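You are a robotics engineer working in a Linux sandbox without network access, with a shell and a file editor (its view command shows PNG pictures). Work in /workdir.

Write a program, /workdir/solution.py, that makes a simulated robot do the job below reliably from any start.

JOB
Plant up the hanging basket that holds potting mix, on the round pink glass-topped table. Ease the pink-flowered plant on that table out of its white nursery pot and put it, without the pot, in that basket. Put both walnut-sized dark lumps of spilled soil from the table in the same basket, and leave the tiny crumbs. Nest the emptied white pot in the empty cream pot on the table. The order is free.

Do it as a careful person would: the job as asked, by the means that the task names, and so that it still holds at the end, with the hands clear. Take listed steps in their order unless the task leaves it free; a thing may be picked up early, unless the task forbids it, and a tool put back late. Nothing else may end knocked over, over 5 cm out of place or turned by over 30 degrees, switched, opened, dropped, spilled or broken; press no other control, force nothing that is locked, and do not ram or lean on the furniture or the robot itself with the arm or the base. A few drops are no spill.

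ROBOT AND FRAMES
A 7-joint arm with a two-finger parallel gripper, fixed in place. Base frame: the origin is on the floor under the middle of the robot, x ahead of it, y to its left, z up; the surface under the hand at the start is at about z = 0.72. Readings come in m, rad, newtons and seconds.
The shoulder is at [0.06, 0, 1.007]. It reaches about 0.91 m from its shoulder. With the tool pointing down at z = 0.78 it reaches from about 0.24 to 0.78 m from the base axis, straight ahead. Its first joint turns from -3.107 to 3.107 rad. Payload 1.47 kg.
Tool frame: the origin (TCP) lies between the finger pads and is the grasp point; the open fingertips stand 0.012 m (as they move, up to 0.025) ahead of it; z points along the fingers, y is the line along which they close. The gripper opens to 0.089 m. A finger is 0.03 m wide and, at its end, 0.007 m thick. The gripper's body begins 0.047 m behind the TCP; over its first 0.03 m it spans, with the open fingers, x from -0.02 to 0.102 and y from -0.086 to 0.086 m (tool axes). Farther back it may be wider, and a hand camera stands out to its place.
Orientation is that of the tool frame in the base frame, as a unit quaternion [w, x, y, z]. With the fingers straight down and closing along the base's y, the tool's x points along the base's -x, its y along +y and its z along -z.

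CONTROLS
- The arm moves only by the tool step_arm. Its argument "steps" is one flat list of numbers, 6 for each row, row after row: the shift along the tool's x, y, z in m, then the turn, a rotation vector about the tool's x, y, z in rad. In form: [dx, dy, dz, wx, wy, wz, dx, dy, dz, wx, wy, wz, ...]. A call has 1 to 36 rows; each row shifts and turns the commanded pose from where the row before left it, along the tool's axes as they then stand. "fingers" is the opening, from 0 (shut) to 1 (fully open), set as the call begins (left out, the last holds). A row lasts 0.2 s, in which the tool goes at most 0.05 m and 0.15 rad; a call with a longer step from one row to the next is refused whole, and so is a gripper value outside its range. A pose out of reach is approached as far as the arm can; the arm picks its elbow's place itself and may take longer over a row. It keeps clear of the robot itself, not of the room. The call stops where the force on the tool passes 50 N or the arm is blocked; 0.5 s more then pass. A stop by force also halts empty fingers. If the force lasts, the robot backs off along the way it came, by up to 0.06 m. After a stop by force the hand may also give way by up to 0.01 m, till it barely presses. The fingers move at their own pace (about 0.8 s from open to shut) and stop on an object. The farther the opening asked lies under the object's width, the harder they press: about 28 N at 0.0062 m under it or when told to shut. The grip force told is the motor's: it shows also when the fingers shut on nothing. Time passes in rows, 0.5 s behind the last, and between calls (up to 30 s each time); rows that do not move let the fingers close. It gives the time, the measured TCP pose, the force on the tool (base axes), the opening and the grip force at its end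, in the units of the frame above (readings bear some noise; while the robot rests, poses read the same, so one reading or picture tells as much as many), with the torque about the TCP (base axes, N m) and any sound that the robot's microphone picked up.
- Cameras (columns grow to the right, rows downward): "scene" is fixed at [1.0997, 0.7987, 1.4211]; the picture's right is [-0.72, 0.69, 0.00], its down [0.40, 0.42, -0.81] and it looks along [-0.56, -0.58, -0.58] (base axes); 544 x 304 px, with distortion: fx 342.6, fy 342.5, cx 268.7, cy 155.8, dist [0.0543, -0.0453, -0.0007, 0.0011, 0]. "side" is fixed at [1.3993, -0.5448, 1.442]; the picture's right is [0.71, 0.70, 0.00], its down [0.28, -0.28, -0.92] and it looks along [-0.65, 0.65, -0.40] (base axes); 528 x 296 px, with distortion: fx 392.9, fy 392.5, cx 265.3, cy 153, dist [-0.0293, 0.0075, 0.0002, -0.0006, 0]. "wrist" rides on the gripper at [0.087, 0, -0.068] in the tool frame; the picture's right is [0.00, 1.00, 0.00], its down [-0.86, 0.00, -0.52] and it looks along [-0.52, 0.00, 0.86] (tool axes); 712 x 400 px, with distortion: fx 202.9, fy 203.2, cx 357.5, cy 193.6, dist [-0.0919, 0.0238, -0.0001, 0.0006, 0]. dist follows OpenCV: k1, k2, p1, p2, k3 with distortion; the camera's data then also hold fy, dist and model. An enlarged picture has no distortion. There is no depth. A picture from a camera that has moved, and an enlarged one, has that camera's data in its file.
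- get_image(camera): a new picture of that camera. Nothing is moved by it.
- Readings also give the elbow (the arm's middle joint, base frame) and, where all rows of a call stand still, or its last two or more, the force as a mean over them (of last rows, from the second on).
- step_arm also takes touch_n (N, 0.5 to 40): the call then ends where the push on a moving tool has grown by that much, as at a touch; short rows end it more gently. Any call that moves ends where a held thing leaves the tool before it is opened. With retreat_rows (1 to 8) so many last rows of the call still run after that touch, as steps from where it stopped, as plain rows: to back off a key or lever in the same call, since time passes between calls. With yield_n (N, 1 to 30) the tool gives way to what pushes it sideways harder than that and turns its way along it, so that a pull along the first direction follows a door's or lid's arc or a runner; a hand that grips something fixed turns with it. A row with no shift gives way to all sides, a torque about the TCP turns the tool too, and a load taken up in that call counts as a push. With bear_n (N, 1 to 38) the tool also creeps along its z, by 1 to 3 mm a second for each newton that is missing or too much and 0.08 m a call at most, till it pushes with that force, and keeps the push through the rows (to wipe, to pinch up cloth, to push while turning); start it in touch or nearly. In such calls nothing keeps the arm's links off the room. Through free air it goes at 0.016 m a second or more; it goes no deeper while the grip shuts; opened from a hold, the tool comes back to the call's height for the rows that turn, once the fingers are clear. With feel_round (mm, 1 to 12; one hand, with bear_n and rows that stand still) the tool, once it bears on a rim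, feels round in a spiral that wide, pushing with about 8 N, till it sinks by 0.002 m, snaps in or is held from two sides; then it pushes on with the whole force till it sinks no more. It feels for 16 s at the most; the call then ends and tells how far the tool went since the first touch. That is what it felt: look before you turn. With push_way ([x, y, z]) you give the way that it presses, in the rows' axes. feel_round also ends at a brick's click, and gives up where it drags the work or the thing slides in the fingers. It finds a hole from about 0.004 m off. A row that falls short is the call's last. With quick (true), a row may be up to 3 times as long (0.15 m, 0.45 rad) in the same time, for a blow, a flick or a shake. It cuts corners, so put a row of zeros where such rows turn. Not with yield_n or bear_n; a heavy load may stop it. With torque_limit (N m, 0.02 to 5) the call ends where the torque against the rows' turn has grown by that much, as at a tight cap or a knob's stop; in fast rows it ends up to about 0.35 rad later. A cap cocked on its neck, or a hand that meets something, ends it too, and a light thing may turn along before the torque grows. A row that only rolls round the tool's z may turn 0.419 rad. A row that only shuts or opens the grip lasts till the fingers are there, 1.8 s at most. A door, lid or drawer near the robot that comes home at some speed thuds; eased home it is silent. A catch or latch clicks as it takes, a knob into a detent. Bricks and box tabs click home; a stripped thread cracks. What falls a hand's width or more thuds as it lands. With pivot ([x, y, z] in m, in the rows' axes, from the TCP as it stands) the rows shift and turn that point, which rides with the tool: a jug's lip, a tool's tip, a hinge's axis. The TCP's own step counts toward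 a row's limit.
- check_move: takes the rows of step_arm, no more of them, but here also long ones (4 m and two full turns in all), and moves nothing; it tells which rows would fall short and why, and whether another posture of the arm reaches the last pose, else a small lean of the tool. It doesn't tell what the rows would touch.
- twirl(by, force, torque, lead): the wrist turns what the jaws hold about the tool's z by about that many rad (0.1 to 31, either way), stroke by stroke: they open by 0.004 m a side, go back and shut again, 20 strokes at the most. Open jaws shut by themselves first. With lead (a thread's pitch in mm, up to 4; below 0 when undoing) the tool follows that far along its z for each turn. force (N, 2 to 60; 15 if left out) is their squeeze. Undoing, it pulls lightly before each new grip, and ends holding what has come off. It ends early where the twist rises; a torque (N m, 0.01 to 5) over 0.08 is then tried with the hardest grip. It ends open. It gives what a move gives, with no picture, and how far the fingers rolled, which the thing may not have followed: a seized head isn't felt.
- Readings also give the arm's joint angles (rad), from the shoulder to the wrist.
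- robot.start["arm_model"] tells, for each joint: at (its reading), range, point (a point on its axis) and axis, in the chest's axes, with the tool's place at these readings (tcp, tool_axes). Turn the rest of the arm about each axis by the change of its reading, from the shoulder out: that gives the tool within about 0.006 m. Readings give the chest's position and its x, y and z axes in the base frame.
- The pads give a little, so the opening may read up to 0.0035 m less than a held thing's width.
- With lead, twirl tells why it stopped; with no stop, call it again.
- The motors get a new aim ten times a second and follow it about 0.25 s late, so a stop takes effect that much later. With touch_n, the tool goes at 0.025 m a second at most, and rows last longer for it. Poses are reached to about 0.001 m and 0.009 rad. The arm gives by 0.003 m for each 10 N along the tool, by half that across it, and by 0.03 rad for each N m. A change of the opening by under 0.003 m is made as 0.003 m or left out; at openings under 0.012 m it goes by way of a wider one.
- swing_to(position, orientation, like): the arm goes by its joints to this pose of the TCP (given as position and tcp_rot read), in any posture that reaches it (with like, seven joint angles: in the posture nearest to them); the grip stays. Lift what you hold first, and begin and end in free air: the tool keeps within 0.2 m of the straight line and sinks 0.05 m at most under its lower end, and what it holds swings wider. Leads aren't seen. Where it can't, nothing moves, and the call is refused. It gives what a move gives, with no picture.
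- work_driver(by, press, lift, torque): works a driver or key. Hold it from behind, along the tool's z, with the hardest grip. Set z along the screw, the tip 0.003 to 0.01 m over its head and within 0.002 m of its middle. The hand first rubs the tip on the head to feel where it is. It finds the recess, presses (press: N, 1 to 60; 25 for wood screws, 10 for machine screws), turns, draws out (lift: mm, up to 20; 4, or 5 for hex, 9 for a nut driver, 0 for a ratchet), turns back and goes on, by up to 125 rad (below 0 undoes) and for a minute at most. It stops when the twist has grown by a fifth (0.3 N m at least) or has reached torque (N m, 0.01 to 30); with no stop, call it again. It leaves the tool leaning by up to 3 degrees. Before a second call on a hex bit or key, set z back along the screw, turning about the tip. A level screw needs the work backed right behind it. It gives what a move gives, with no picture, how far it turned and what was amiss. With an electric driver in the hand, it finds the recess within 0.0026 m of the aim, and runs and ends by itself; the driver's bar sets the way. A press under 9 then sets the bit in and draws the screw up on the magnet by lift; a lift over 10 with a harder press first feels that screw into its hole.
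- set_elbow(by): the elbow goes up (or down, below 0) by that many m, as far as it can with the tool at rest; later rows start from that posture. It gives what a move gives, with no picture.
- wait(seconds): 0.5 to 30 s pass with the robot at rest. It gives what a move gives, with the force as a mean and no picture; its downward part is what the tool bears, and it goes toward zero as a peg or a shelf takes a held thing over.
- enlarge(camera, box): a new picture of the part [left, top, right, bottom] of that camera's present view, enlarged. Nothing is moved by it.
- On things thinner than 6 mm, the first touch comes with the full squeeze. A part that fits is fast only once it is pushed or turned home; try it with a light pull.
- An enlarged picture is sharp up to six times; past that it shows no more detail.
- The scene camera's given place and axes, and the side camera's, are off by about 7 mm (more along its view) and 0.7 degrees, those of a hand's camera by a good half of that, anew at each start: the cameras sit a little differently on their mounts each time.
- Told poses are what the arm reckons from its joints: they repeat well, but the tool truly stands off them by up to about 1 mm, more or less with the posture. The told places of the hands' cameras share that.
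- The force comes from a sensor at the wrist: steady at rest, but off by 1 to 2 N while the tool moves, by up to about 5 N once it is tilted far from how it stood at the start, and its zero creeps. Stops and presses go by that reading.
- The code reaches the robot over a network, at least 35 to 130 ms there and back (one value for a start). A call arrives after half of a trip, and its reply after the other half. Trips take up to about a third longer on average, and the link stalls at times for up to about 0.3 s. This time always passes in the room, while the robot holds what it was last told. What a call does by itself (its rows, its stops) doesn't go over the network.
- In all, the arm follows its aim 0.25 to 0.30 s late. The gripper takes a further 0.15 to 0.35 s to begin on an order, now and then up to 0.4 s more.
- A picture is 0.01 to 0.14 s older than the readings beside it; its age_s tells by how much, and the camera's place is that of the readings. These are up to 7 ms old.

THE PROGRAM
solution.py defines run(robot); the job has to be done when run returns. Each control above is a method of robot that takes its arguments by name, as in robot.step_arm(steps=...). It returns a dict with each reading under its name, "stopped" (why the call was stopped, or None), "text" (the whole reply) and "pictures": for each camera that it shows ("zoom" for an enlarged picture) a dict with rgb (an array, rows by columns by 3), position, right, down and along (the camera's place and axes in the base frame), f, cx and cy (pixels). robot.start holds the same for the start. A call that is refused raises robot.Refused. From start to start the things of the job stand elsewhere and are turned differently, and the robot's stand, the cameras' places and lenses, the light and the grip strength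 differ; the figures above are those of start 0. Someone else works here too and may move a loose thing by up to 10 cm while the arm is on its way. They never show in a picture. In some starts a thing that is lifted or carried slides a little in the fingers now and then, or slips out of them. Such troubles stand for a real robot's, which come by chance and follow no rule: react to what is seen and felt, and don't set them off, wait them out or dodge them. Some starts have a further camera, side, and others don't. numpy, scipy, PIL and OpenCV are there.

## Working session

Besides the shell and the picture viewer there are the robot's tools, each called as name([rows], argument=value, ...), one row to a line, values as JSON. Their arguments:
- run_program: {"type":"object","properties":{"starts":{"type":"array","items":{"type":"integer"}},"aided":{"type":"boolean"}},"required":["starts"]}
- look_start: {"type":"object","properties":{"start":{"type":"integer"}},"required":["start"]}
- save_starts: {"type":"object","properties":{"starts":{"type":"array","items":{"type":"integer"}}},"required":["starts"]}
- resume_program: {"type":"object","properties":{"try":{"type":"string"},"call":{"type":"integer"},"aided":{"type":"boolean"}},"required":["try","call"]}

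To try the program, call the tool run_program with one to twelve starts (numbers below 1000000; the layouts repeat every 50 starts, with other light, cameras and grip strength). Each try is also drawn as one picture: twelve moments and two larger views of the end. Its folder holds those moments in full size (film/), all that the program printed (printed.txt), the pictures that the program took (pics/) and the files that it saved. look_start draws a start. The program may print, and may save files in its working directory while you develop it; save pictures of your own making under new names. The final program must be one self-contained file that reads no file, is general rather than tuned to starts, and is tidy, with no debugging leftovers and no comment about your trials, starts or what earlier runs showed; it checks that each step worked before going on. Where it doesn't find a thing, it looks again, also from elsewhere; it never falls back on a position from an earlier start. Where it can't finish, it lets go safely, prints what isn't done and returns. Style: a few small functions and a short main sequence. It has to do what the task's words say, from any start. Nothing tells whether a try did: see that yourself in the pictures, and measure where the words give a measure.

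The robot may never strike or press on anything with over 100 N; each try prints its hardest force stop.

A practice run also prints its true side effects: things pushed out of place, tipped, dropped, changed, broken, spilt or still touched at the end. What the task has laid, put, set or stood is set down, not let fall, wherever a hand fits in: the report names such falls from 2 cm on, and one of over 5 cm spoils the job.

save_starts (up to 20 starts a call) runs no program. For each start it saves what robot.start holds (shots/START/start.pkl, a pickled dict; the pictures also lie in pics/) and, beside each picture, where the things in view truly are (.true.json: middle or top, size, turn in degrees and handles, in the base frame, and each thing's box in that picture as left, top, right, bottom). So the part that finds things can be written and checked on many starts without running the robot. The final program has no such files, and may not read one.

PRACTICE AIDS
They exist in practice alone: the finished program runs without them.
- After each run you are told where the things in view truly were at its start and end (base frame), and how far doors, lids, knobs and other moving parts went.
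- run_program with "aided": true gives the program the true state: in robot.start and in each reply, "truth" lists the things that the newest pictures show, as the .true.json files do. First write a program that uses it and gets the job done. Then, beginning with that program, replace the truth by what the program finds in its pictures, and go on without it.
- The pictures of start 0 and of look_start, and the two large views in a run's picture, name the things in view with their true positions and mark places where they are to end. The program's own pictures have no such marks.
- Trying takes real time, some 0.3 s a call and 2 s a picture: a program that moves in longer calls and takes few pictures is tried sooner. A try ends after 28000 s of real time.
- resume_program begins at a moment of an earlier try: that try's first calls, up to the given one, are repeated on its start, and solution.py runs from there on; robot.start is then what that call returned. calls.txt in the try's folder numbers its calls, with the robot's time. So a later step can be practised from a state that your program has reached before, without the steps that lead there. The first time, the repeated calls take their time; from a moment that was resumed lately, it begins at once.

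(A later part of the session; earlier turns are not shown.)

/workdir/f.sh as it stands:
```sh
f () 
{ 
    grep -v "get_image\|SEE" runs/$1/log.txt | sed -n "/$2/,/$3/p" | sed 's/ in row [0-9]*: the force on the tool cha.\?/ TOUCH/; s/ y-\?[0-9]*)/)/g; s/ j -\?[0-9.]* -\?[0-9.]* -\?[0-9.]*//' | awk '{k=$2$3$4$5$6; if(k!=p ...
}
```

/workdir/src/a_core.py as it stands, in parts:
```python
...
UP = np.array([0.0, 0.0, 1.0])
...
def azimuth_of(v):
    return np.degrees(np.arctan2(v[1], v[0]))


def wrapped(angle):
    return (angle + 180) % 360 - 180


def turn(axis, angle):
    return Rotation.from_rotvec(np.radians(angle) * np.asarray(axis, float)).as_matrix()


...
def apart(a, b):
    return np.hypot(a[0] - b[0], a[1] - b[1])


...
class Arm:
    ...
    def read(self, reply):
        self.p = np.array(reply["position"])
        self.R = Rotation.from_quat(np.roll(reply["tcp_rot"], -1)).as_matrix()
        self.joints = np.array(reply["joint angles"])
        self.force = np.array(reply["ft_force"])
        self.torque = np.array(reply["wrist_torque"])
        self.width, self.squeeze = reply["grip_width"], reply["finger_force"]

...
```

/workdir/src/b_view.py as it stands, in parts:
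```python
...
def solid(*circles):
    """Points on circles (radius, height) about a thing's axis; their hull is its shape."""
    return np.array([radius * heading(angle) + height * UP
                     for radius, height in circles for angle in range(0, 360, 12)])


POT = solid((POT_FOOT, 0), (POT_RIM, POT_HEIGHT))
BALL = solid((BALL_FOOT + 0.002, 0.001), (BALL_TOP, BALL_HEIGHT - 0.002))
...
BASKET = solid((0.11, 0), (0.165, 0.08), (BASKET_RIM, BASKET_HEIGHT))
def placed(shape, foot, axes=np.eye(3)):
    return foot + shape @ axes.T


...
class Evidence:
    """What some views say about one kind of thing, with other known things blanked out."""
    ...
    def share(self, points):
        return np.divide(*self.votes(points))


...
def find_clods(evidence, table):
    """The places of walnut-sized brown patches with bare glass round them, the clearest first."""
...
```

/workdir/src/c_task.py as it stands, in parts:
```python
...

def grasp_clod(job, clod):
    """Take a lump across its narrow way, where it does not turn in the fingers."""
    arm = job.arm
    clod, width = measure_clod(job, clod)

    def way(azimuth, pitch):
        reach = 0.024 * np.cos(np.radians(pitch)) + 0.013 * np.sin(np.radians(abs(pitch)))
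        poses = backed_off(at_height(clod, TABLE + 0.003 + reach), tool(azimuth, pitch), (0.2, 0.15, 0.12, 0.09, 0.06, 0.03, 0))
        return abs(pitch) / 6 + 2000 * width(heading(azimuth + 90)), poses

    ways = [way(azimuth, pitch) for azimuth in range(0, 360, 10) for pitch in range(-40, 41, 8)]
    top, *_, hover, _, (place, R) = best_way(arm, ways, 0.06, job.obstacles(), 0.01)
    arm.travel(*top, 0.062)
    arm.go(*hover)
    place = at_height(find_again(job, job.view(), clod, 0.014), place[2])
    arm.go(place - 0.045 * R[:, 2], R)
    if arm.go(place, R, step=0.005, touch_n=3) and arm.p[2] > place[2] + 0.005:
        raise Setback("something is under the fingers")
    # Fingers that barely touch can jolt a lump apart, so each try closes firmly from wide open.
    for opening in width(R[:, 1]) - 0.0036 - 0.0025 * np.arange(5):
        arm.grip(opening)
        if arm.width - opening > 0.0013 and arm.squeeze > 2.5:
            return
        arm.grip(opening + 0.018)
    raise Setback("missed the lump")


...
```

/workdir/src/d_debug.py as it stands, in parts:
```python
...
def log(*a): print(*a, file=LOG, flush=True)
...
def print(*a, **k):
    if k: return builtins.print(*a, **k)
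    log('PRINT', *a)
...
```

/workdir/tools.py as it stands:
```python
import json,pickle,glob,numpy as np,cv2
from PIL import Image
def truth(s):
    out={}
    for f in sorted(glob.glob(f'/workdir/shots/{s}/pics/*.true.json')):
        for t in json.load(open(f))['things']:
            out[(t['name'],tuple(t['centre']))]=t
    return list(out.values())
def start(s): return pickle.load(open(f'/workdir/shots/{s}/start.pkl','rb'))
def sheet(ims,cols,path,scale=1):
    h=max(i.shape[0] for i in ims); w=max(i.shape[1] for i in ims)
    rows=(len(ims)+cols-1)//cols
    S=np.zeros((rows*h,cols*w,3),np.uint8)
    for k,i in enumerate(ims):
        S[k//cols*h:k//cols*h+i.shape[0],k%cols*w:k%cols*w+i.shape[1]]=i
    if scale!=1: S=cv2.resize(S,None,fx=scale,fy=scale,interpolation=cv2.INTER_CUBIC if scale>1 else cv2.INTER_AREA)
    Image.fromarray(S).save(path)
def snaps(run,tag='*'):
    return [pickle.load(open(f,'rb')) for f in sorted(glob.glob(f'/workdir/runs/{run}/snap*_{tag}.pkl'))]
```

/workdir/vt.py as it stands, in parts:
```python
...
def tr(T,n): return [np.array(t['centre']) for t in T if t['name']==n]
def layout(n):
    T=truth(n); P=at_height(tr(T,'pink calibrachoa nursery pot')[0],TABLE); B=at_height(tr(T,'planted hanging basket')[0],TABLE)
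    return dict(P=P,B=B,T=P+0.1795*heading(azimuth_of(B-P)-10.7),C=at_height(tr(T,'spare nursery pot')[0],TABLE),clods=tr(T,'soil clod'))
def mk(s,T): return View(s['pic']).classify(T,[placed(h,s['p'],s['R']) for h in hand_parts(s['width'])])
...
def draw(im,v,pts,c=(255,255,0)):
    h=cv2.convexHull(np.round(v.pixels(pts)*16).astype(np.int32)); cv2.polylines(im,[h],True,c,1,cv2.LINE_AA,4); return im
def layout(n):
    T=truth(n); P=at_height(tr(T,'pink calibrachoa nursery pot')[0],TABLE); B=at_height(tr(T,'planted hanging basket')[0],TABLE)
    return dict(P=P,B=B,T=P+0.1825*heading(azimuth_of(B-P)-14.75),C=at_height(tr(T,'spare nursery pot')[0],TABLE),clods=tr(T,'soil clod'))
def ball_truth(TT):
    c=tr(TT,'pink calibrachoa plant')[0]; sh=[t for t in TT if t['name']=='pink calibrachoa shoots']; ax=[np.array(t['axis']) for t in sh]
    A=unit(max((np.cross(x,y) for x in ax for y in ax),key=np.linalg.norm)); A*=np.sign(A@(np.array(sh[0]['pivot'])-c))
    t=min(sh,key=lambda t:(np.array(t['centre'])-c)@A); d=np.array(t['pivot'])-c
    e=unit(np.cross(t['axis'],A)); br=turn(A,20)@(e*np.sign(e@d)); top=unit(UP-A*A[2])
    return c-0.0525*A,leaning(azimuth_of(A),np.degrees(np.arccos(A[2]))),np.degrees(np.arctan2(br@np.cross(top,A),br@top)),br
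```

View /workdir/v/a.png

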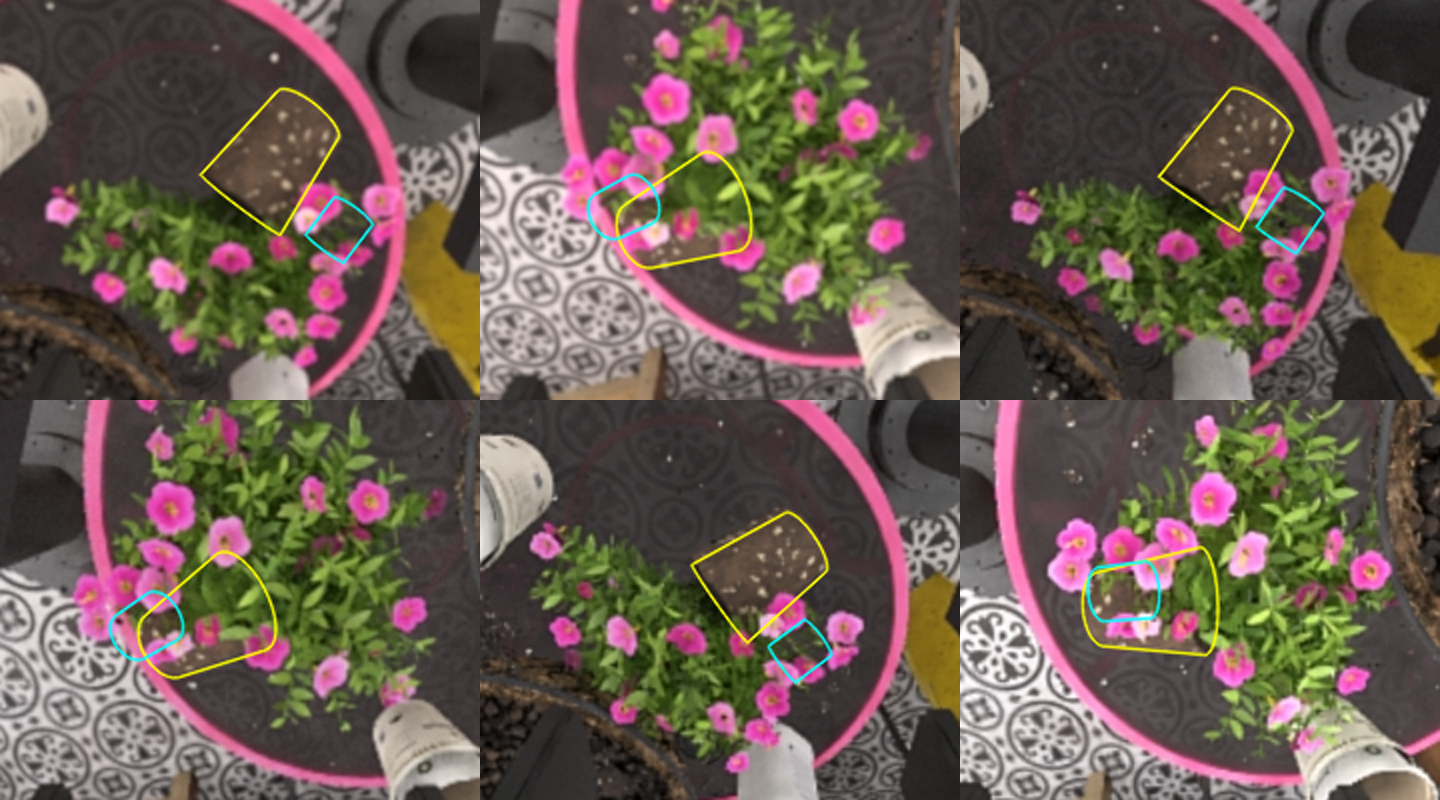

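```bash
cd /workdir; cat > ta.py <<'E'
from vt import *
ims=[]
for run in ('082_start8','082_start9','090_start17','090_start18','090_start19'):
    S=[s for s in snaps(run) if s['tag'] in ('see_ball','grasp_ball')]
    for s in S:
        try: f,ax,b,br=ball_truth(s['truth'])
        except Exception: continue
        v=mk(s,s['table']); h=(v.origin-f)@ax
        if h[2]>0.15: continue
        m=np.where(v.pink&(v.maps['leaves']<0),0,v.maps['leaves']); v.maps['leaves']=m
        ev=Evidence([v],'leaves')
        def full(a): return ev.share(placed(turn(UP,-a)@[-0.1,0,0]+solid((0.03,0.05),(0.03,0.085)),f,ax))
        print(run,s['tag'],np.round(h,2),round(b),' '.join('%d'%(10*full(a)) for a in range(-120,121,15)))
        if s['tag']=='grasp_ball':
            im=s['pic']['rgb'].copy(); draw(im,v,placed(BALL,f,ax)); draw(im,v,placed(turn(UP,-b)@[-0.1,0,0]+solid((0.03,0.05),(0.03,0.085)),f,ax),(0,255,255)); ims.append(im)
sheet(ims[:4],2,'v/a.png')
E
python3 ta.py
```

```text
082_start8 see_ball [-0.36 -0.14  0.14] 25 -3 -3 -3 -3 -3 -3 -3 -2 0 1 3 2 2 3 3 3 1
082_start8 grasp_ball [-0.16 -0.12 -0.06] 25 0 0 0 1 2 3 3 3 2 0 0 0 0 -1 -2 -3 -3
082_start9 see_ball [-0.36 -0.13  0.14] 28 -3 -3 -3 -3 -3 -3 -3 -3 0 0 1 1 1 2 2 2 1
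082_start9 grasp_ball [-0.16 -0.11 -0.06] 28 0 0 0 1 2 3 3 3 2 1 0 0 0 0 -2 -3 -3
090_start17 see_ball [-0.37 -0.09  0.13] 32 -3 -3 -3 -3 -3 -3 -3 -3 0 1 2 2 1 2 3 2 2
090_start17 grasp_ball [-0.2   0.01 -0.06] 32 -3 -1 0 0 0 1 3 4 3 3 3 2 0 0 0 -1 -3
090_start18 see_ball [-0.37 -0.1   0.11] 24 -3 -3 -3 -3 -3 -3 -3 -2 1 3 2 1 1 1 2 4 4
090_start18 grasp_ball [-0.2   0.   -0.06] 24 -3 -2 0 0 0 2 3 4 3 3 3 1 0 0 0 -1 -3
090_start18 see_ball [-0.38 -0.1   0.08] 16 -3 -3 -3 -3 -3 -3 -3 0 3 5 4 2 2 2 3 5 4
090_start18 grasp_ball [-0.15 -0.12 -0.07] 16 0 0 0 1 3 4 4 3 1 0 0 0 0 -1 -2 -3 -3
090_start19 see_ball [-0.37 -0.13  0.13] 22 -3 -3 -3 -3 -3 -3 -3 -1 0 3 3 2 2 2 3 3 2
090_start19 grasp_ball [-0.16 -0.12 -0.06] 22 0 0 0 1 3 4 4 3 2 0 0 0 0 0 -2 -3 -3
090_start19 see_ball [-0.37 -0.11  0.11] 41 -3 -3 -3 -3 -3 -3 -3 -3 0 1 4 3 3 4 4 5 3
090_start19 grasp_ball [-0.2  -0.   -0.06] 41 -3 -2 -1 0 0 2 4 4 3 3 2 1 0 0 0 0 -2
```

View /workdir/v/a.png

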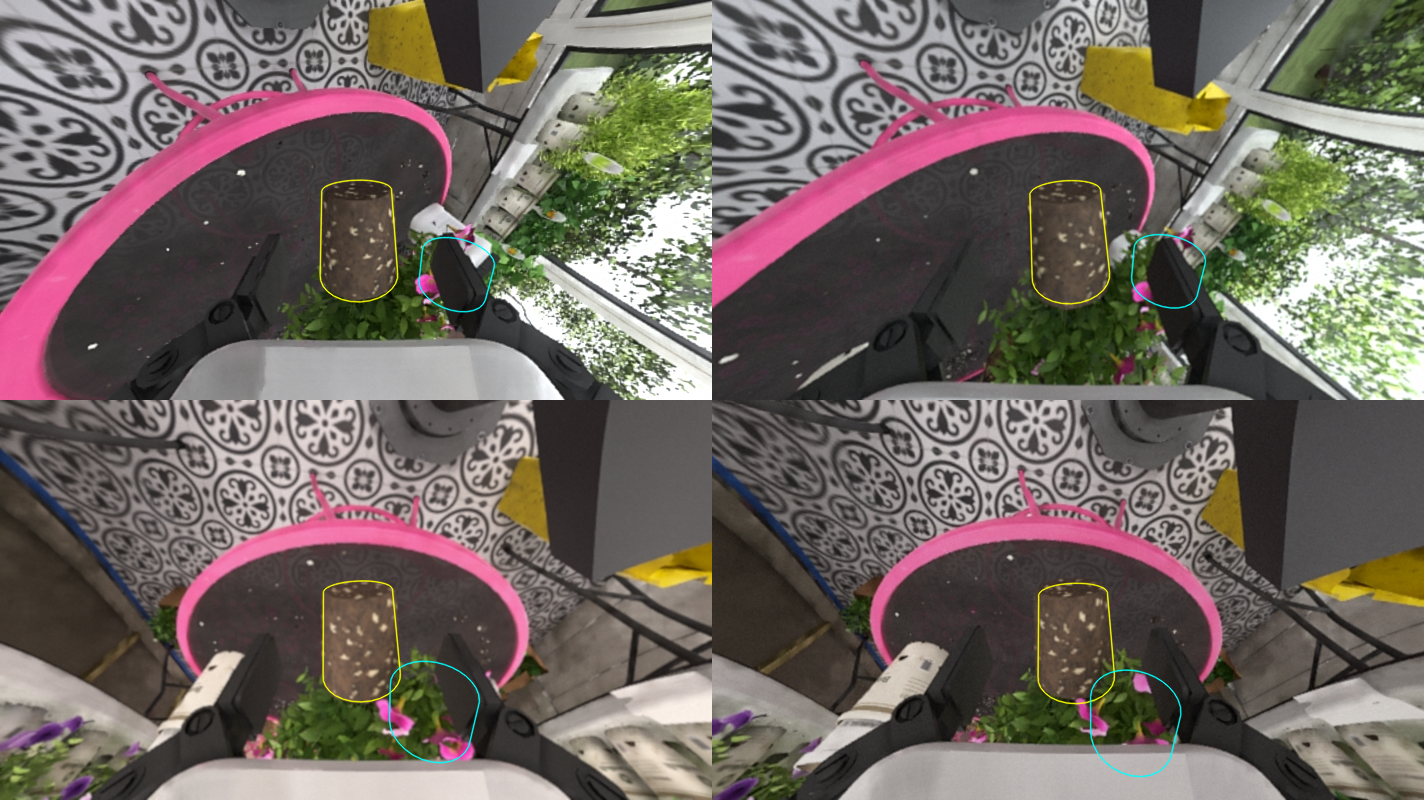

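```bash
cd /workdir; cat src/p7.py | cut -c1-220; for d in runs/085_* runs/086_* runs/087_* runs/088_* runs/089_*; do echo $d; cat $d/printed.txt | cut -c1-420 | head -14; done | head -90
```

```text
def probe(robot):
    arm = Arm(robot); rng = np.random.default_rng(3); asked = 34.0; out = []
    def S(r): arm.read(r); return '%s%.1f/%.0f' % ('L' if r['stopped'] else '', arm.width * 1000, arm.squeeze)
    for k in range(60):
        W0 = rng.uniform(55, 89); arm.grip(W0 / 1000)
        arm.go(at_height(arm.p, robot.start['position'][2]))
        t0 = robot.last['time_s']; r = robot.step_arm(steps=[0.0003 * (-1) ** k, 0, 0, 0, 0, 0], fingers=asked / 1000 / OPEN)
        a = S(r); b = S(robot.wait(seconds=0.5)); c = S(robot.wait(seconds=0.5))
        log('SEQ W%.0f a%.1f t%.2f' % (W0, asked, r['time_s'] - t0), a, b, c)
        if arm.squeeze < 4.5: asked -= 1.0
runs/085_start10
runs/085_start11
runs/085_start12
solution.py:1021: RuntimeWarning: invalid value encountered in arccos
  log('SEQ cl%.0f rel%.0f p%.0f est%.1f' % (size * 1000, wrapped(2 * (t['yaw'] - azimuth_of(-R[:, 0]))) / 2, np.degrees(np.arccos(-R[2, 2])), est * 1000), *out)
EXC Setback('the arm fell short')
runs/085_start13
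runs/086_start12
runs/087_start12
runs/088_start13
runs/089_start13
```

```bash
cd /workdir; for d in runs/085_* runs/086_* runs/087_* runs/088_*; do echo $d; grep -h "^SEQ" $d/log.txt | cut -c5-200 | head -12; done | head -70; grep -h "^SEQ" runs/089*/log.txt | head -14 | cut -c5- | paste -sd'|'
```

```text
runs/085_start10
cl41 rel-16 p24 est36.9 31.9:36.8/9
cl41 rel-13 p24 est36.0 31.0:36.4/10
cl41 rel-11 p16 est36.4 31.4:36.4/10
cl41 rel3 p24 est36.0 31.0:36.4/10
cl41 rel2 p24 est36.5 31.5:36.4/10 30.3:36.4/12 29.1:35.2/12 27.9:34.8/12 26.7:ODD33.6/15,33.6/13 25.5:ODD32.8/15,32.8/13 24.3:ODD31.2/19,30.4/11 23.1:30.4/14 back 31.5:31.6/0
cl49 rel-50 p32 est44.1 39.1:42.4/5
cl49 rel-68 p32 est45.0 40.0:44.4/7
cl49 rel-46 p32 est45.2 40.2:40.8/1 35.7:39.2/7
cl49 rel-41 p32 est46.1 41.1:41.6/0 36.6:38.4/3 32.1:37.2/10
cl49 rel-33 p32 est46.0 41.0:41.2/0 36.5:37.6/2 32.0:36.0/10 30.8:35.6/10 29.6:34.8/11 28.4:34.0/12 27.2:33.2/12 26.0:32.0/11 24.8:31.2/12 23.6:ODD30.4/16,30.4/13 back 32.0:32.0/1
runs/085_start11
cl41 rel62 p32 est42.8 37.8:39.2/5 33.3:37.4/13
cl41 rel62 p32 est36.9 31.9:36.6/16
cl41 rel62 p32 est40.6 35.6:38.1/5 31.1:36.3/17
cl41 rel62 p32 est38.6 33.6:36.6/10
cl41 rel62 p32 est35.3 30.3:35.2/17 29.1:34.4/15 27.9:ODD34.0/19,34.0/16 26.7:ODD32.6/22,32.6/16 25.5:ODD31.4/22,31.8/17 back 30.3:32.6/8
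cl49 rel-8 p8 est39.4 34.4:37.4/10
cl49 rel-9 p8 est40.3 35.3:37.7/7
cl49 rel21 p8 est41.2 36.2:40.0/15
cl49 rel-10 p8 est41.5 36.5:37.4/3 32.0:35.9/15
cl49 rel0 p8 est36.1 31.1:34.8/12 29.9:33.7/13 28.7:33.3/15 27.5:ODD31.8/17,31.8/15 26.3:31.1/16 25.1:ODD29.2/21,29.6/15 23.9:28.9/16 22.7:ODD28.1/23,28.1/16 back 31.1:30.7/0
runs/085_start12
cl41 rel13 p0 est33.8 28.8:33.3/10
cl41 rel-26 pnan est34.2 29.2:33.6/10
cl41 rel14 p0 est32.8 27.8:32.4/11
cl41 rel-75 p0 est37.7 32.7:37.2/11
cl41 rel6 p0 est31.1 26.1:30.9/14 back 26.1:30.9/13
cl49 rel78 p24 est46.6 41.6:44.7/9
cl49 rel88 p24 est52.3 47.3:47.1/1 42.8:45.6/6
runs/085_start13
cl41 rel-23 p0 est35.2 30.2:ODD33.4/13,33.4/10
cl41 rel-21 p0 est32.1 27.1:32.3/14
cl41 rel-19 p0 est31.3 26.3:31.2/15
cl41 rel84 p0 est38.1 33.1:36.9/11
cl41 rel-12 p0 est31.0 26.0:30.8/15 back 26.0:30.0/14
gone
cl49 rel44 p24 est46.6 41.6:ODDL44.1/0,41.0/0 37.1:39.1/8
cl49 rel40 p24 est42.5 37.5:39.1/8
cl49 rel40 p24 est44.1 39.1:40.3/3 34.6:ODD37.2/11,37.2/8
cl49 rel39 p24 est41.9 36.9:ODDL38.4/3,36.1/22 back 36.9:36.5/0
runs/086_start12
runs/087_start12
runs/088_start13
W58 a34.0 t1.70 36.9/7 36.9/6 36.9/7|W63 a34.0 t1.90 36.9/7 36.9/7 36.9/6|W82 a34.0 t2.30 36.9/7 36.9/6 36.9/6|W75 a34.0 t1.60 36.5/8 36.5/8 36.5/8|W58 a34.0 t2.10 36.9/6 36.9/6 36.9/6|W70 a34.0 t1.90 36.9/7 36.9/8 36.9/8|W71 a34.0 t1.90 36.9/7 36.9/7 36.9/7|W60 a34.0 t2.00 36.9/7 36.9/7 36.9/7|W80 a34.0 t1.60 36.9/7 36.5/7 36.5/7|W59 a34.0 t1.30 36.9/6 36.9/6 36.9/6|W68 a34.0 t1.90 36.5/8 36.5/9 36.5/8|W73 a34.0 t1.30 36.9/6 36.9/6 36.9/6|W70 a34.0 t1.90 36.5/7 36.5/7 36.5/7|W75 a34.0 t1.80 36.5/7 36.5/7 36.5/7
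```

```bash
cd /workdir; cat > ta.py <<'E'
from vt import *
import re
for n in range(14,20):
    run='090_start%d'%n; L=open(f'runs/{run}/log.txt').read().split('\n')
    S=snaps(run,'grasp_clod'); k=-1; out=[]
    blocks=open(f'runs/{run}/log.txt').read().split('PHASE grasp_clod')[1:]
    for b in blocks:
        lines=b.split('\n'); g=[l[4:] for l in lines if l.startswith('SEE g') and float(l[5:9])<60]
        hov=sum(1 for l in lines if re.match(r'\d+ \(\d+ -?\d+ (7[89]\d|80\d)\) .* w6[12]',l))
        if hov>=2 and k+1<len(S): k+=1
        if not g: continue
        s=S[k]; t=min([t for t in s['truth'] if t['name']=='soil clod'],key=lambda t:apart(t['centre'],s['p']))
        R=s['R']; pit=np.degrees(np.arcsin(-R[2,0])); rel=wrapped(2*(t['yaw']+12-azimuth_of(-R[:,0])))/2
        i=[j for j,l in enumerate(lines) if l.startswith('SEE g')][0]
        print(n,'cl%d'%(t['size'][0]*1000),'tilt',t['tilt'],'pitch %.0f rel %.0f'%(pit,rel),g,'|',' | '.join(re.sub(r' j \S+ \S+ \S+| F\S+|^\d+ ','',l)[:62] for l in lines[i-1:i+7] if not l.startswith(('SEE','PHASE')))[:260])
E
python3 ta.py
```

```text
14 cl41 tilt 0 pitch 8 rel 41 ['g32.3:33.6/2', 'g29.8:33.2/5'] | (583 118 750) w33.6/2  | (583 118 750) w50.0/0  | (583 118 750) w33.2/5  | (584 117 755) w33.2/6  cl41(581 114 738 t0 y87) | (560 162 925) w33.2/6  cl41(558 159 908 t0 y87)
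15 cl41 tilt 0 pitch -0 rel 3 ['g34.0:35.2/10', 'g31.5:34.0/8'] | (670 91 748) w35.2/10  | (670 91 748) w52.0/0  | (670 91 748) w34.0/8  | (670 90 753) w34.0/7  cl41(669 92 738 t0 y101) | (670 91 925) w34.0/7  cl41(669 93 910 t0 y101)
15 cl49 tilt 0 pitch 16 rel -12 ['g34.5:36.4/9'] | (468 60 750) w36.4/9  | (468 60 755) w36.4/6  cl49(465 57 741 t1 y-145) | (466 60 925) w36.4/7  cl49(464 57 911 t1 y-145) | (589 258 930) w36.4/6  pl(418 270 776 t0 y11) cl49(584 252 918 | (581 437 882) w36.4/6  cl49(587 439 868 t20 y-14) cl41(597 480 | (581 4
16 cl41 tilt 0 pitch 24 rel -35 ['g35.0:36.4/2', 'g32.5:36.1/6'] | (522 202 750) w36.4/2  | (522 202 750) w53.2/0  | (522 202 750) w36.1/6  | (521 202 756) w36.1/7  cl41(522 200 738 t0 y-127) | (522 202 786) w32.8/0 in row 5: the held thing left the to cl4
16 cl41 tilt 77 pitch 40 rel -11 ['g24.8:26.0/2'] | (544 198 750) w26.0/2  | (544 198 750) w42.8/0  | PRINT gather_clod: missed the lump | (527 108 857) w42.8/0  | (528 109 1070) w42.8/0  | (596 197 1070) w42.8/0 
16 cl41 tilt 77 pitch 40 rel -8 ['g24.8:26.0/2'] | (546 196 749) w26.0/2  | (546 196 749) w42.8/0  | PRINT gather_clod: missed the lump | (530 108 857) w42.8/0  | (530 107 1070) w42.8/0  | (596 197 1070) w42.8/0 
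16 cl41 tilt 104 pitch 40 rel 25 ['g24.4:26.3/3'] | (549 194 749) w26.3/3  | (549 194 755) w26.3/3  cl41(554 202 742 t104 y-97) | (549 194 925) w26.3/3  cl41(554 202 912 t104 y-98) | (550 290 930) w26.3/3  cl41(551 288 914 t104 y-82) | (556 527 881) w26.3/4  cl41(564 527 868 t100 y91) | (556 526 842) w26.3/3 in
17 cl49 tilt 7 pitch -0 rel 10 ['g34.0:38.4/10'] | (444 7 747) w38.4/10  cl49(443 9 737 t5 y-32) | (444 7 753) w38.4/9  cl49(443 8 742 t5 y-32) | (443 7 925) w38.4/10  cl49(442 8 915 t5 y-32) | (552 222 930) w38.4/9  pl(369 219 776 t0 y-30) cl49(551 223 92 | (556 461 879) w38.4/10  cl49(555 462 869 t5 y-32) | 
17 cl41 tilt 0 pitch 24 rel -5 ['g34.2:36.0/4'] | (514 107 751) w36.0/4  | (514 107 756) w36.0/4  cl41(512 112 738 t1 y93) | (513 106 926) w36.0/5  cl41(511 111 908 t1 y93) | (550 223 930) w36.0/4  cl41(551 220 911 t24 y92) | (547 402 880) w36.0/4  cl49(564 427 799 t92 y26) cl41(549 402  | (547 402 841) w36.0
18 cl41 tilt 0 pitch 8 rel 2 ['g34.0:37.1/6'] | (485 27 749) w37.1/6  | (485 27 755) w37.1/7  cl41(486 34 738 t0 y69) | (485 25 926) w37.1/6  cl41(486 32 909 t0 y69) | (551 224 929) w37.1/6  cl41(552 228 912 t8 y69) | (554 458 882) w37.1/7  cl41(549 461 865 t8 y139) | (553 458 848) w37.1/6 in row 10: the fo
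18 cl49 tilt 7 pitch 32 rel -10 ['g34.4:37.4/6'] | (384 36 750) w37.4/6  | (384 37 756) w37.4/6  cl49(384 35 743 t6 y28) | (384 35 925) w37.4/6  cl49(384 33 912 t7 y28) | (550 223 931) w37.4/6  pl(389 247 776 t0 y25) cl49(546 217 921 | (543 399 879) w37.4/6  cl49(550 401 869 t38 y169) | (543 398 840) w37.4/6 i
19 cl41 tilt 0 pitch 16 rel 30 ['g34.4:35.2/3', 'g31.9:34.4/8'] | (590 32 750) w35.2/3  | (589 33 750) w52.0/0  | (589 33 750) w34.4/8  | (589 33 756) w34.4/8  cl41(590 40 738 t0 y91) | (576 57 924) w33.6/6  cl41(578 65 907 t0 y94)
19 cl49 tilt 0 pitch 16 rel 0 ['g34.4:37.6/12'] | (520 79 750) w37.6/12  cl49(519 83 736 t1 y-104) | (520 79 756) w37.6/12  cl49(518 83 741 t1 y-104) | (520 78 786) w34.8/0 in row 5: the held thing left the to cl49 | (520 78 786) w34.8/0  | PRINT gather_clod: it slipped out of the fingers
19 cl49 tilt 0 pitch 16 rel 6 ['g34.1:38.4/13'] | (519 75 750) w38.4/13  cl49(518 75 736 t0 y-107) | (519 75 756) w38.4/13  cl49(518 75 742 t0 y-107) | (519 75 925) w38.0/12  cl49(518 76 911 t0 y-107) | (555 218 929) w38.0/13  cl49(554 216 916 t16 y-107) | (547 399 880) w38.0/12  cl49(549 400 866 t16 y-7) | (
```

```bash
cd /workdir; . f.sh; sed -n '/PHASE grasp_potted/,/PHASE pour/p' runs/090_start18/log.txt | sed 's/ j -\?[0-9.]* -\?[0-9.]* -\?[0-9.]*//' | cut -c1-130 | head -44; grep -h "SEE clods ok" runs/090_*/log.txt | sed 's/SEE clods ok//' | paste -sd'|'
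```

```text
PHASE grasp_potted
97 (510 107 1070) F-0,-0,0 w88.5/0 
98 (512 109 1048) F0,-0,0 w0.0/13 
99 (486 138 788) F-1,0,-1 w0.0/14 
100 (486 138 788) F-1,-0,-0 w0.0/13 
SEE pot ok white(-2 4) 0.53
102 (436 195 758) F-0,-0,-0 w0.0/14  pl(383 241 776 t0 y10) pot(384 243 781 t0 y-125)
103 (436 195 757) F-0,-0,-0 w0.0/13 
SEE pot ok white(-1 -2) 0.45
105 (505 96 878) F-0,-0,0 w0.0/13  cl49(570 414 814 t39 y161)
PRINT unpot: the plant is no longer there
PHASE stand_clear
106 (580 9 959) F-1,0,-0 w0.0/13 
107 (579 8 1056) F-0,0,-1 w0.0/14  out of reach, approached as far as the arm can=row 3 (row 3: the arm is stretched; short by 0.0
108 (451 389 1070) F-0,0,0 w0.0/14 
109 (451 389 1070) F-0,0,-0 w88.9/0 
110 (451 389 1070) F-0,0,-0 w88.9/0 
112 (582 124 1070) F-0,0,0 w88.9/0 
113 (583 125 1071) F-0,0,0 w88.9/0 
114 (582 125 1070) F-0,0,-0 w88.9/0 
SEE pot ok white(-1 2) 0.49 0.08
PHASE grasp_potted
116 (505 100 1070) F-0,0,0 w88.9/0 
117 (504 100 1047) F0,-0,-0 w0.0/21 
118 (480 131 789) F-0,0,-1 w0.0/20 
119 (480 131 788) F-1,-0,-0 w0.0/21 
SEE pot ok white(-3 4) 0.50
121 (429 190 758) F-0,-0,-1 w0.0/21  pl(380 241 776 t0 y6) pot(381 243 781 t0 y-128)
122 (430 190 758) F-1,-1,-1 w0.0/21 
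SEE pot ok white(-1 -2) 0.46
124 (429 190 758) F-1,0,-1 w88.9/0 
125 (399 217 759) F-0,-1,-1 w88.9/0  pl(377 240 777 t1 y2) cl49(570 413 812 t36 y162) cl41(564 441 798 t33 y129) sh[-15]
126 (372 248 757) F-0,-1,0 w88.9/0  pl(367 253 779 t4 y3) pot(368 254 783 t3 y-132) sh[-16]
127 (372 248 757) F0,0,-0 w86.2/22  sh[-18]
128 (372 249 776) F-1,0,-5 w85.4/21  pl(367 255 797 t3 y3) pot(367 255 802 t3 y-132) sh[-17]
129 (372 249 776) F-1,0,-5 w85.4/20  sh[-16]
PHASE pour
 (-3 0) (4 -1)| (-3 1)| (-3 2)| (-3 1)| (-3 1)| (-2 0)| (-3 1)| (-2 1)| (-2 1)| (1 -3) (1 -2)| (2 -3)| (0 -3) (0 -3)| (1 -2) (-0 -3)| (1 -3) (-0 -2)| (-0 -1) (-1 -2)| (1 -2) (-1 -3)| (1 -2)| (1 -2)| (1 -1)| (1 -2)| (3 -1) (2 -0)| (1 -2) (3 -1)| (0 -4)| (6 -1) (5 -4)| (6 -0)| (1 -2) (4 -6)| (4 -8)| (4 -8)
```

```bash
cd /workdir; cat > ta.py <<'E'
from vt import *
LUMP=solid((0.012,-0.012),(0.018,-0.005),(0.018,0.005),(0.012,0.012))
for n in range(14,20):
    out=[]
    for s in snaps('090_start%d'%n):
        if s['tag'] not in ('measure_clod','grasp_clod'): continue
        v=mk(s,s['table']); cl=[c for c in tr(s['truth'],'soil clod') if c[2]<0.76]
        c=min(cl,key=lambda c:apart(c,v.origin if s['tag'][0]=='m' else s['p']+0.06*s['R'][:,2]))
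        hulls=[placed(1.03*BASKET,s['basket'])]+[placed(1.12*POT,f-0.01*UP) for f in s['pots'].values()]
        ev=Evidence([v],'clod',hulls)
        f=find_clods(ev,s['table']); e=min((x-c for x in f),key=np.linalg.norm) if f else np.ones(3)*9
        out.append('%s(%.0f %.0f)%s'%(s['tag'][0],*(e[:2]*1000),'' if s['tag'][0]=='m' else 'p%.0f s%.1f/%.1f'%(np.degrees(np.arcsin(-s['R'][2,0])),ev.share(placed(LUMP,c)),ev.share(placed(LUMP,c+[0.005,0.005,0])))))
    print(n,' '.join(dict.fromkeys(out))[:330])
E
python3 ta.py
```

```text
14 m(-3 7) g(3 3)p8 s0.6/0.7 m(-7 7) g(4 -9)p32 s0.8/0.7 m(-7 5) m(-8 5) m(-8 7) g(9000 9000)p32 s0.0/0.0
15 m(2 -4) g(2 -2)p-0 s0.7/0.5 m(0 3) g(4 1)p16 s0.6/0.4
16 m(1 -4) g(-1 3)p24 s0.8/0.7 m(-3 3) g(-1 -7)p40 s0.6/0.5 m(-2 4) g(0 -9)p40 s0.5/0.5 g(5 9)p32 s0.6/0.6 m(-3 4) g(-4 -8)p40 s0.5/0.5 m(-2 2) g(4 -13)p40 s0.7/0.7 m(-3 2) g(5 -12)p40 s0.6/0.6 m(-2 3) g(4 -11)p40 s0.6/0.6 g(4 -12)p40 s0.6/0.6
17 m(1 -1) g(1 -3)p0 s0.7/0.4 m(4 5) g(3 1)p-0 s0.6/0.5 m(2 3) g(2 -5)p24 s0.7/0.4
18 m(0 4) g(0 -8)p8 s0.5/0.3 m(-0 6) g(3 -1)p32 s0.5/0.3
19 m(2 -5) g(1 -7)p16 s0.5/0.3 m(2 1) g(4 -4)p16 s0.5/0.4 m(2 0) g(4 -1)p16 s0.5/0.3
```

```bash
cd /workdir; cat > ta.py <<'E'
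from vt import *
for n in (0,2,15,37):
    L=layout(n); ah=azimuth_of(L['B']-L['T'])
    def pol(c): return '(%.3f,%.0f)'%(apart(c,L['T']),(azimuth_of(c-L['T'])-ah)%360)
    print(n,'T',L['T'][:2],'ahead %.0f'%ah,*[t['name'].split()[-1]+pol(np.array(t['centre'])) for t in truth(n) if apart(t['centre'],L['T'])<0.33 and 'shoot' not in t['name']])
import matplotlib; matplotlib.use('Agg')
E
python3 ta.py 2>&1 | head -5; cat > ta.py <<'E'
from vt import *
im=np.full((700,700,3),255,np.uint8)
def px(c,L): 
    ah=azimuth_of(L['B']-L['T']); d=turn(UP,-ah)@(np.array(c)-L['T']); return int(350-d[1]*1000),int(380-d[0]*1000)
L=layout(0); cv2.circle(im,px(L['T'],L),306,(255,0,200),2); cv2.circle(im,px(L['B'],L),187,(120,70,0),2); cv2.circle(im,px(L['P'],L),54,(0,0,0),1); cv2.circle(im,px(L['P'],L),125,(0,160,0),1)
for n in range(50):
    L=layout(n); cv2.circle(im,px(L['C'],L),54,(200,160,0),1)
    for t in truth(n):
        if t['name']=='soil clod': cv2.circle(im,px(t['centre'],L),4,(90,40,0) if n not in (2,15) else (0,0,255),-1)
        if t['name']=='soil crumb': cv2.circle(im,px(t['centre'],L),3,(255,0,0),-1)
        if t['name']=='plant food jar': cv2.circle(im,px(t['centre'],L),40,(0,0,255),1)
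    cv2.circle(im,px([0.2,0,0],L),2,(0,0,0),-1)
Image.fromarray(im).save('v/a.png')
E
python3 ta.py
```

```text
0 T [0.578 0.235] ahead 55 plant(0.182,150) basket(0.176,0) clod(0.281,186) clod(0.197,212) pot(0.182,150) pot(0.220,251) label(0.213,84) lid(0.242,84) jar(0.242,84) hook(0.258,57)
2 T [0.578 0.235] ahead 55 plant(0.182,150) basket(0.176,0) clod(0.253,241) clod(0.269,215) pot(0.182,150) pot(0.148,207)
15 T [0.578 0.306] ahead 55 plant(0.182,150) basket(0.176,0) clod(0.273,190) clod(0.231,238) pot(0.182,150) pot(0.153,208)
37 T [0.343 0.526] ahead 100 basket(0.175,0) clod(0.287,203) clod(0.202,221) pot(0.182,150) pot(0.220,250) label(0.213,84) lid(0.242,84) jar(0.242,84)
Traceback (most recent call last):
```

View /workdir/v/a.png

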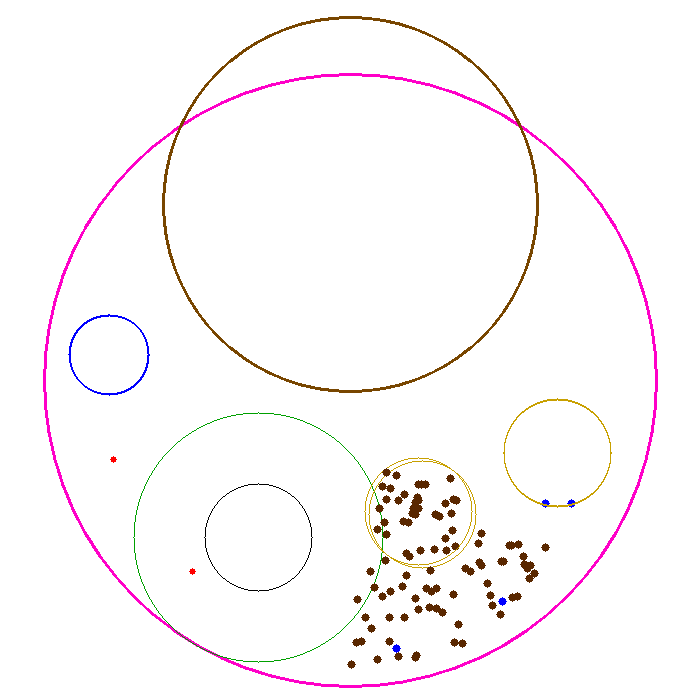

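```bash
cd /workdir; for s in 18 19; do sed -n '/PHASE grasp_ball/,/PHASE stand_clear/p' runs/090_start$s/log.txt | grep -v SEE | sed 's/ j -\?[0-9.]* -\?[0-9.]* -\?[0-9.]*//' | cut -c1-170 | sed -n 5,14p; done; grep -l "held thing left" runs/0[6-9]*/log.txt | while read f; do echo -n "$f: "; awk '/^PHASE/{p=$2} /held thing left/{printf "%s(%s %s %s) ", p,$4,$6,$13}' $f | cut -c1-150; echo; done | grep -v "^$" | head -40
```

```text
187 get_image sh[-12]
188 (363 64 799) F0,1,0 w88.5/0  pl(394 114 769 t71 y-32) sh[-16]
189 (401 122 784) F-1,-5,4 w88.9/1  pl(410 129 762 t80 y-46) cl49(570 416 811 t35 y162) cl41(564 445 798 t33 y129) sh[-45, -35, -11]
190 (402 122 785) F0,-4,6 w81.1/17  pl(405 131 763 t79 y-45) sh[-42, -32, -13]
PHASE bed_in
191 (401 124 805) F0,0,0 w84.2/3 in row 4: the held thing left the to pl(401 128 769 t71 y-41) sh[-16, -16]
192 (401 124 805) F-0,0,0 w79.6/0  sh[-16, -16]
PRINT plant_up: it slipped out of the fingers
PHASE stand_clear
PHASE grasp_ball
196 get_image sh[-11]
197 (396 86 791) F-0,-0,0 w88.8/0  sh[-11]
198 (435 142 780) F-6,-4,1 w88.8/0  sh[-22, -13]
199 (435 143 782) F-5,-4,2 w85.6/22  pl(421 138 769 t70 y-53) sh[-23, -13]
PHASE bed_in
200 (438 144 859) F-0,0,-0 w79.6/0 in row 13: the held thing left the t pl(404 143 770 t68 y-44) sh[-14]
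201 (438 144 859) F-0,0,0 w79.6/0  sh[-14]
PRINT plant_up: it slipped out of the fingers
PHASE stand_clear
PHASE grasp_ball
runs/064_start1/log.txt: (886) w31.5/0 held) (row the commanded) 
runs/064_start4/log.txt: (750) w40.6/0 held) (row the commanded) 
runs/064_start5/log.txt: plant(837) w82.8/0 held) plant(row the commanded) 
runs/069_start4/log.txt: (774) w73.9/2 held) (row the commanded) 
runs/070_start4/log.txt: (767) w72.0/26 held) (row the commanded) 
runs/071_start5/log.txt: (748) w50.4/0 held) (row the commanded) 
runs/072_start5/log.txt: ball(780) w88.8/1 1:) 
runs/072_start6/log.txt: (786) w40.5/0 4:) (row the commanded) 
runs/072_start7/log.txt: (750) w48.4/0 1:) (row the commanded) (753) w38.8/0 2:) (row the commanded) 
runs/077_start5/log.txt: (745) w30.8/3 1:) 
runs/082_start8/log.txt: carry_clod(756) w45.4/2 2:) grasp_clod(749) w43.9/0 1:) 
runs/082_start9/log.txt: carry_clod(753) w39.0/0 2:) grasp_clod(746) w39.7/0 1:) 
runs/084_start9/log.txt: (747) w42.2/4 1:) (747) w37.8/20 1:) (753) w44.2/0 1:) (746) w45.4/0 1:) 
runs/085_start13/log.txt: (751) w44.1/0 1:) (752) w38.4/3 1:) 
runs/090_start16/log.txt: carry_clod(786) w32.8/0 5:) 
runs/090_start18/log.txt: bed_in(805) w84.2/3 4:) 
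runs/090_start19/log.txt: carry_clod(786) w34.8/0 5:) bed_in(859) w79.6/0 13:) 
```

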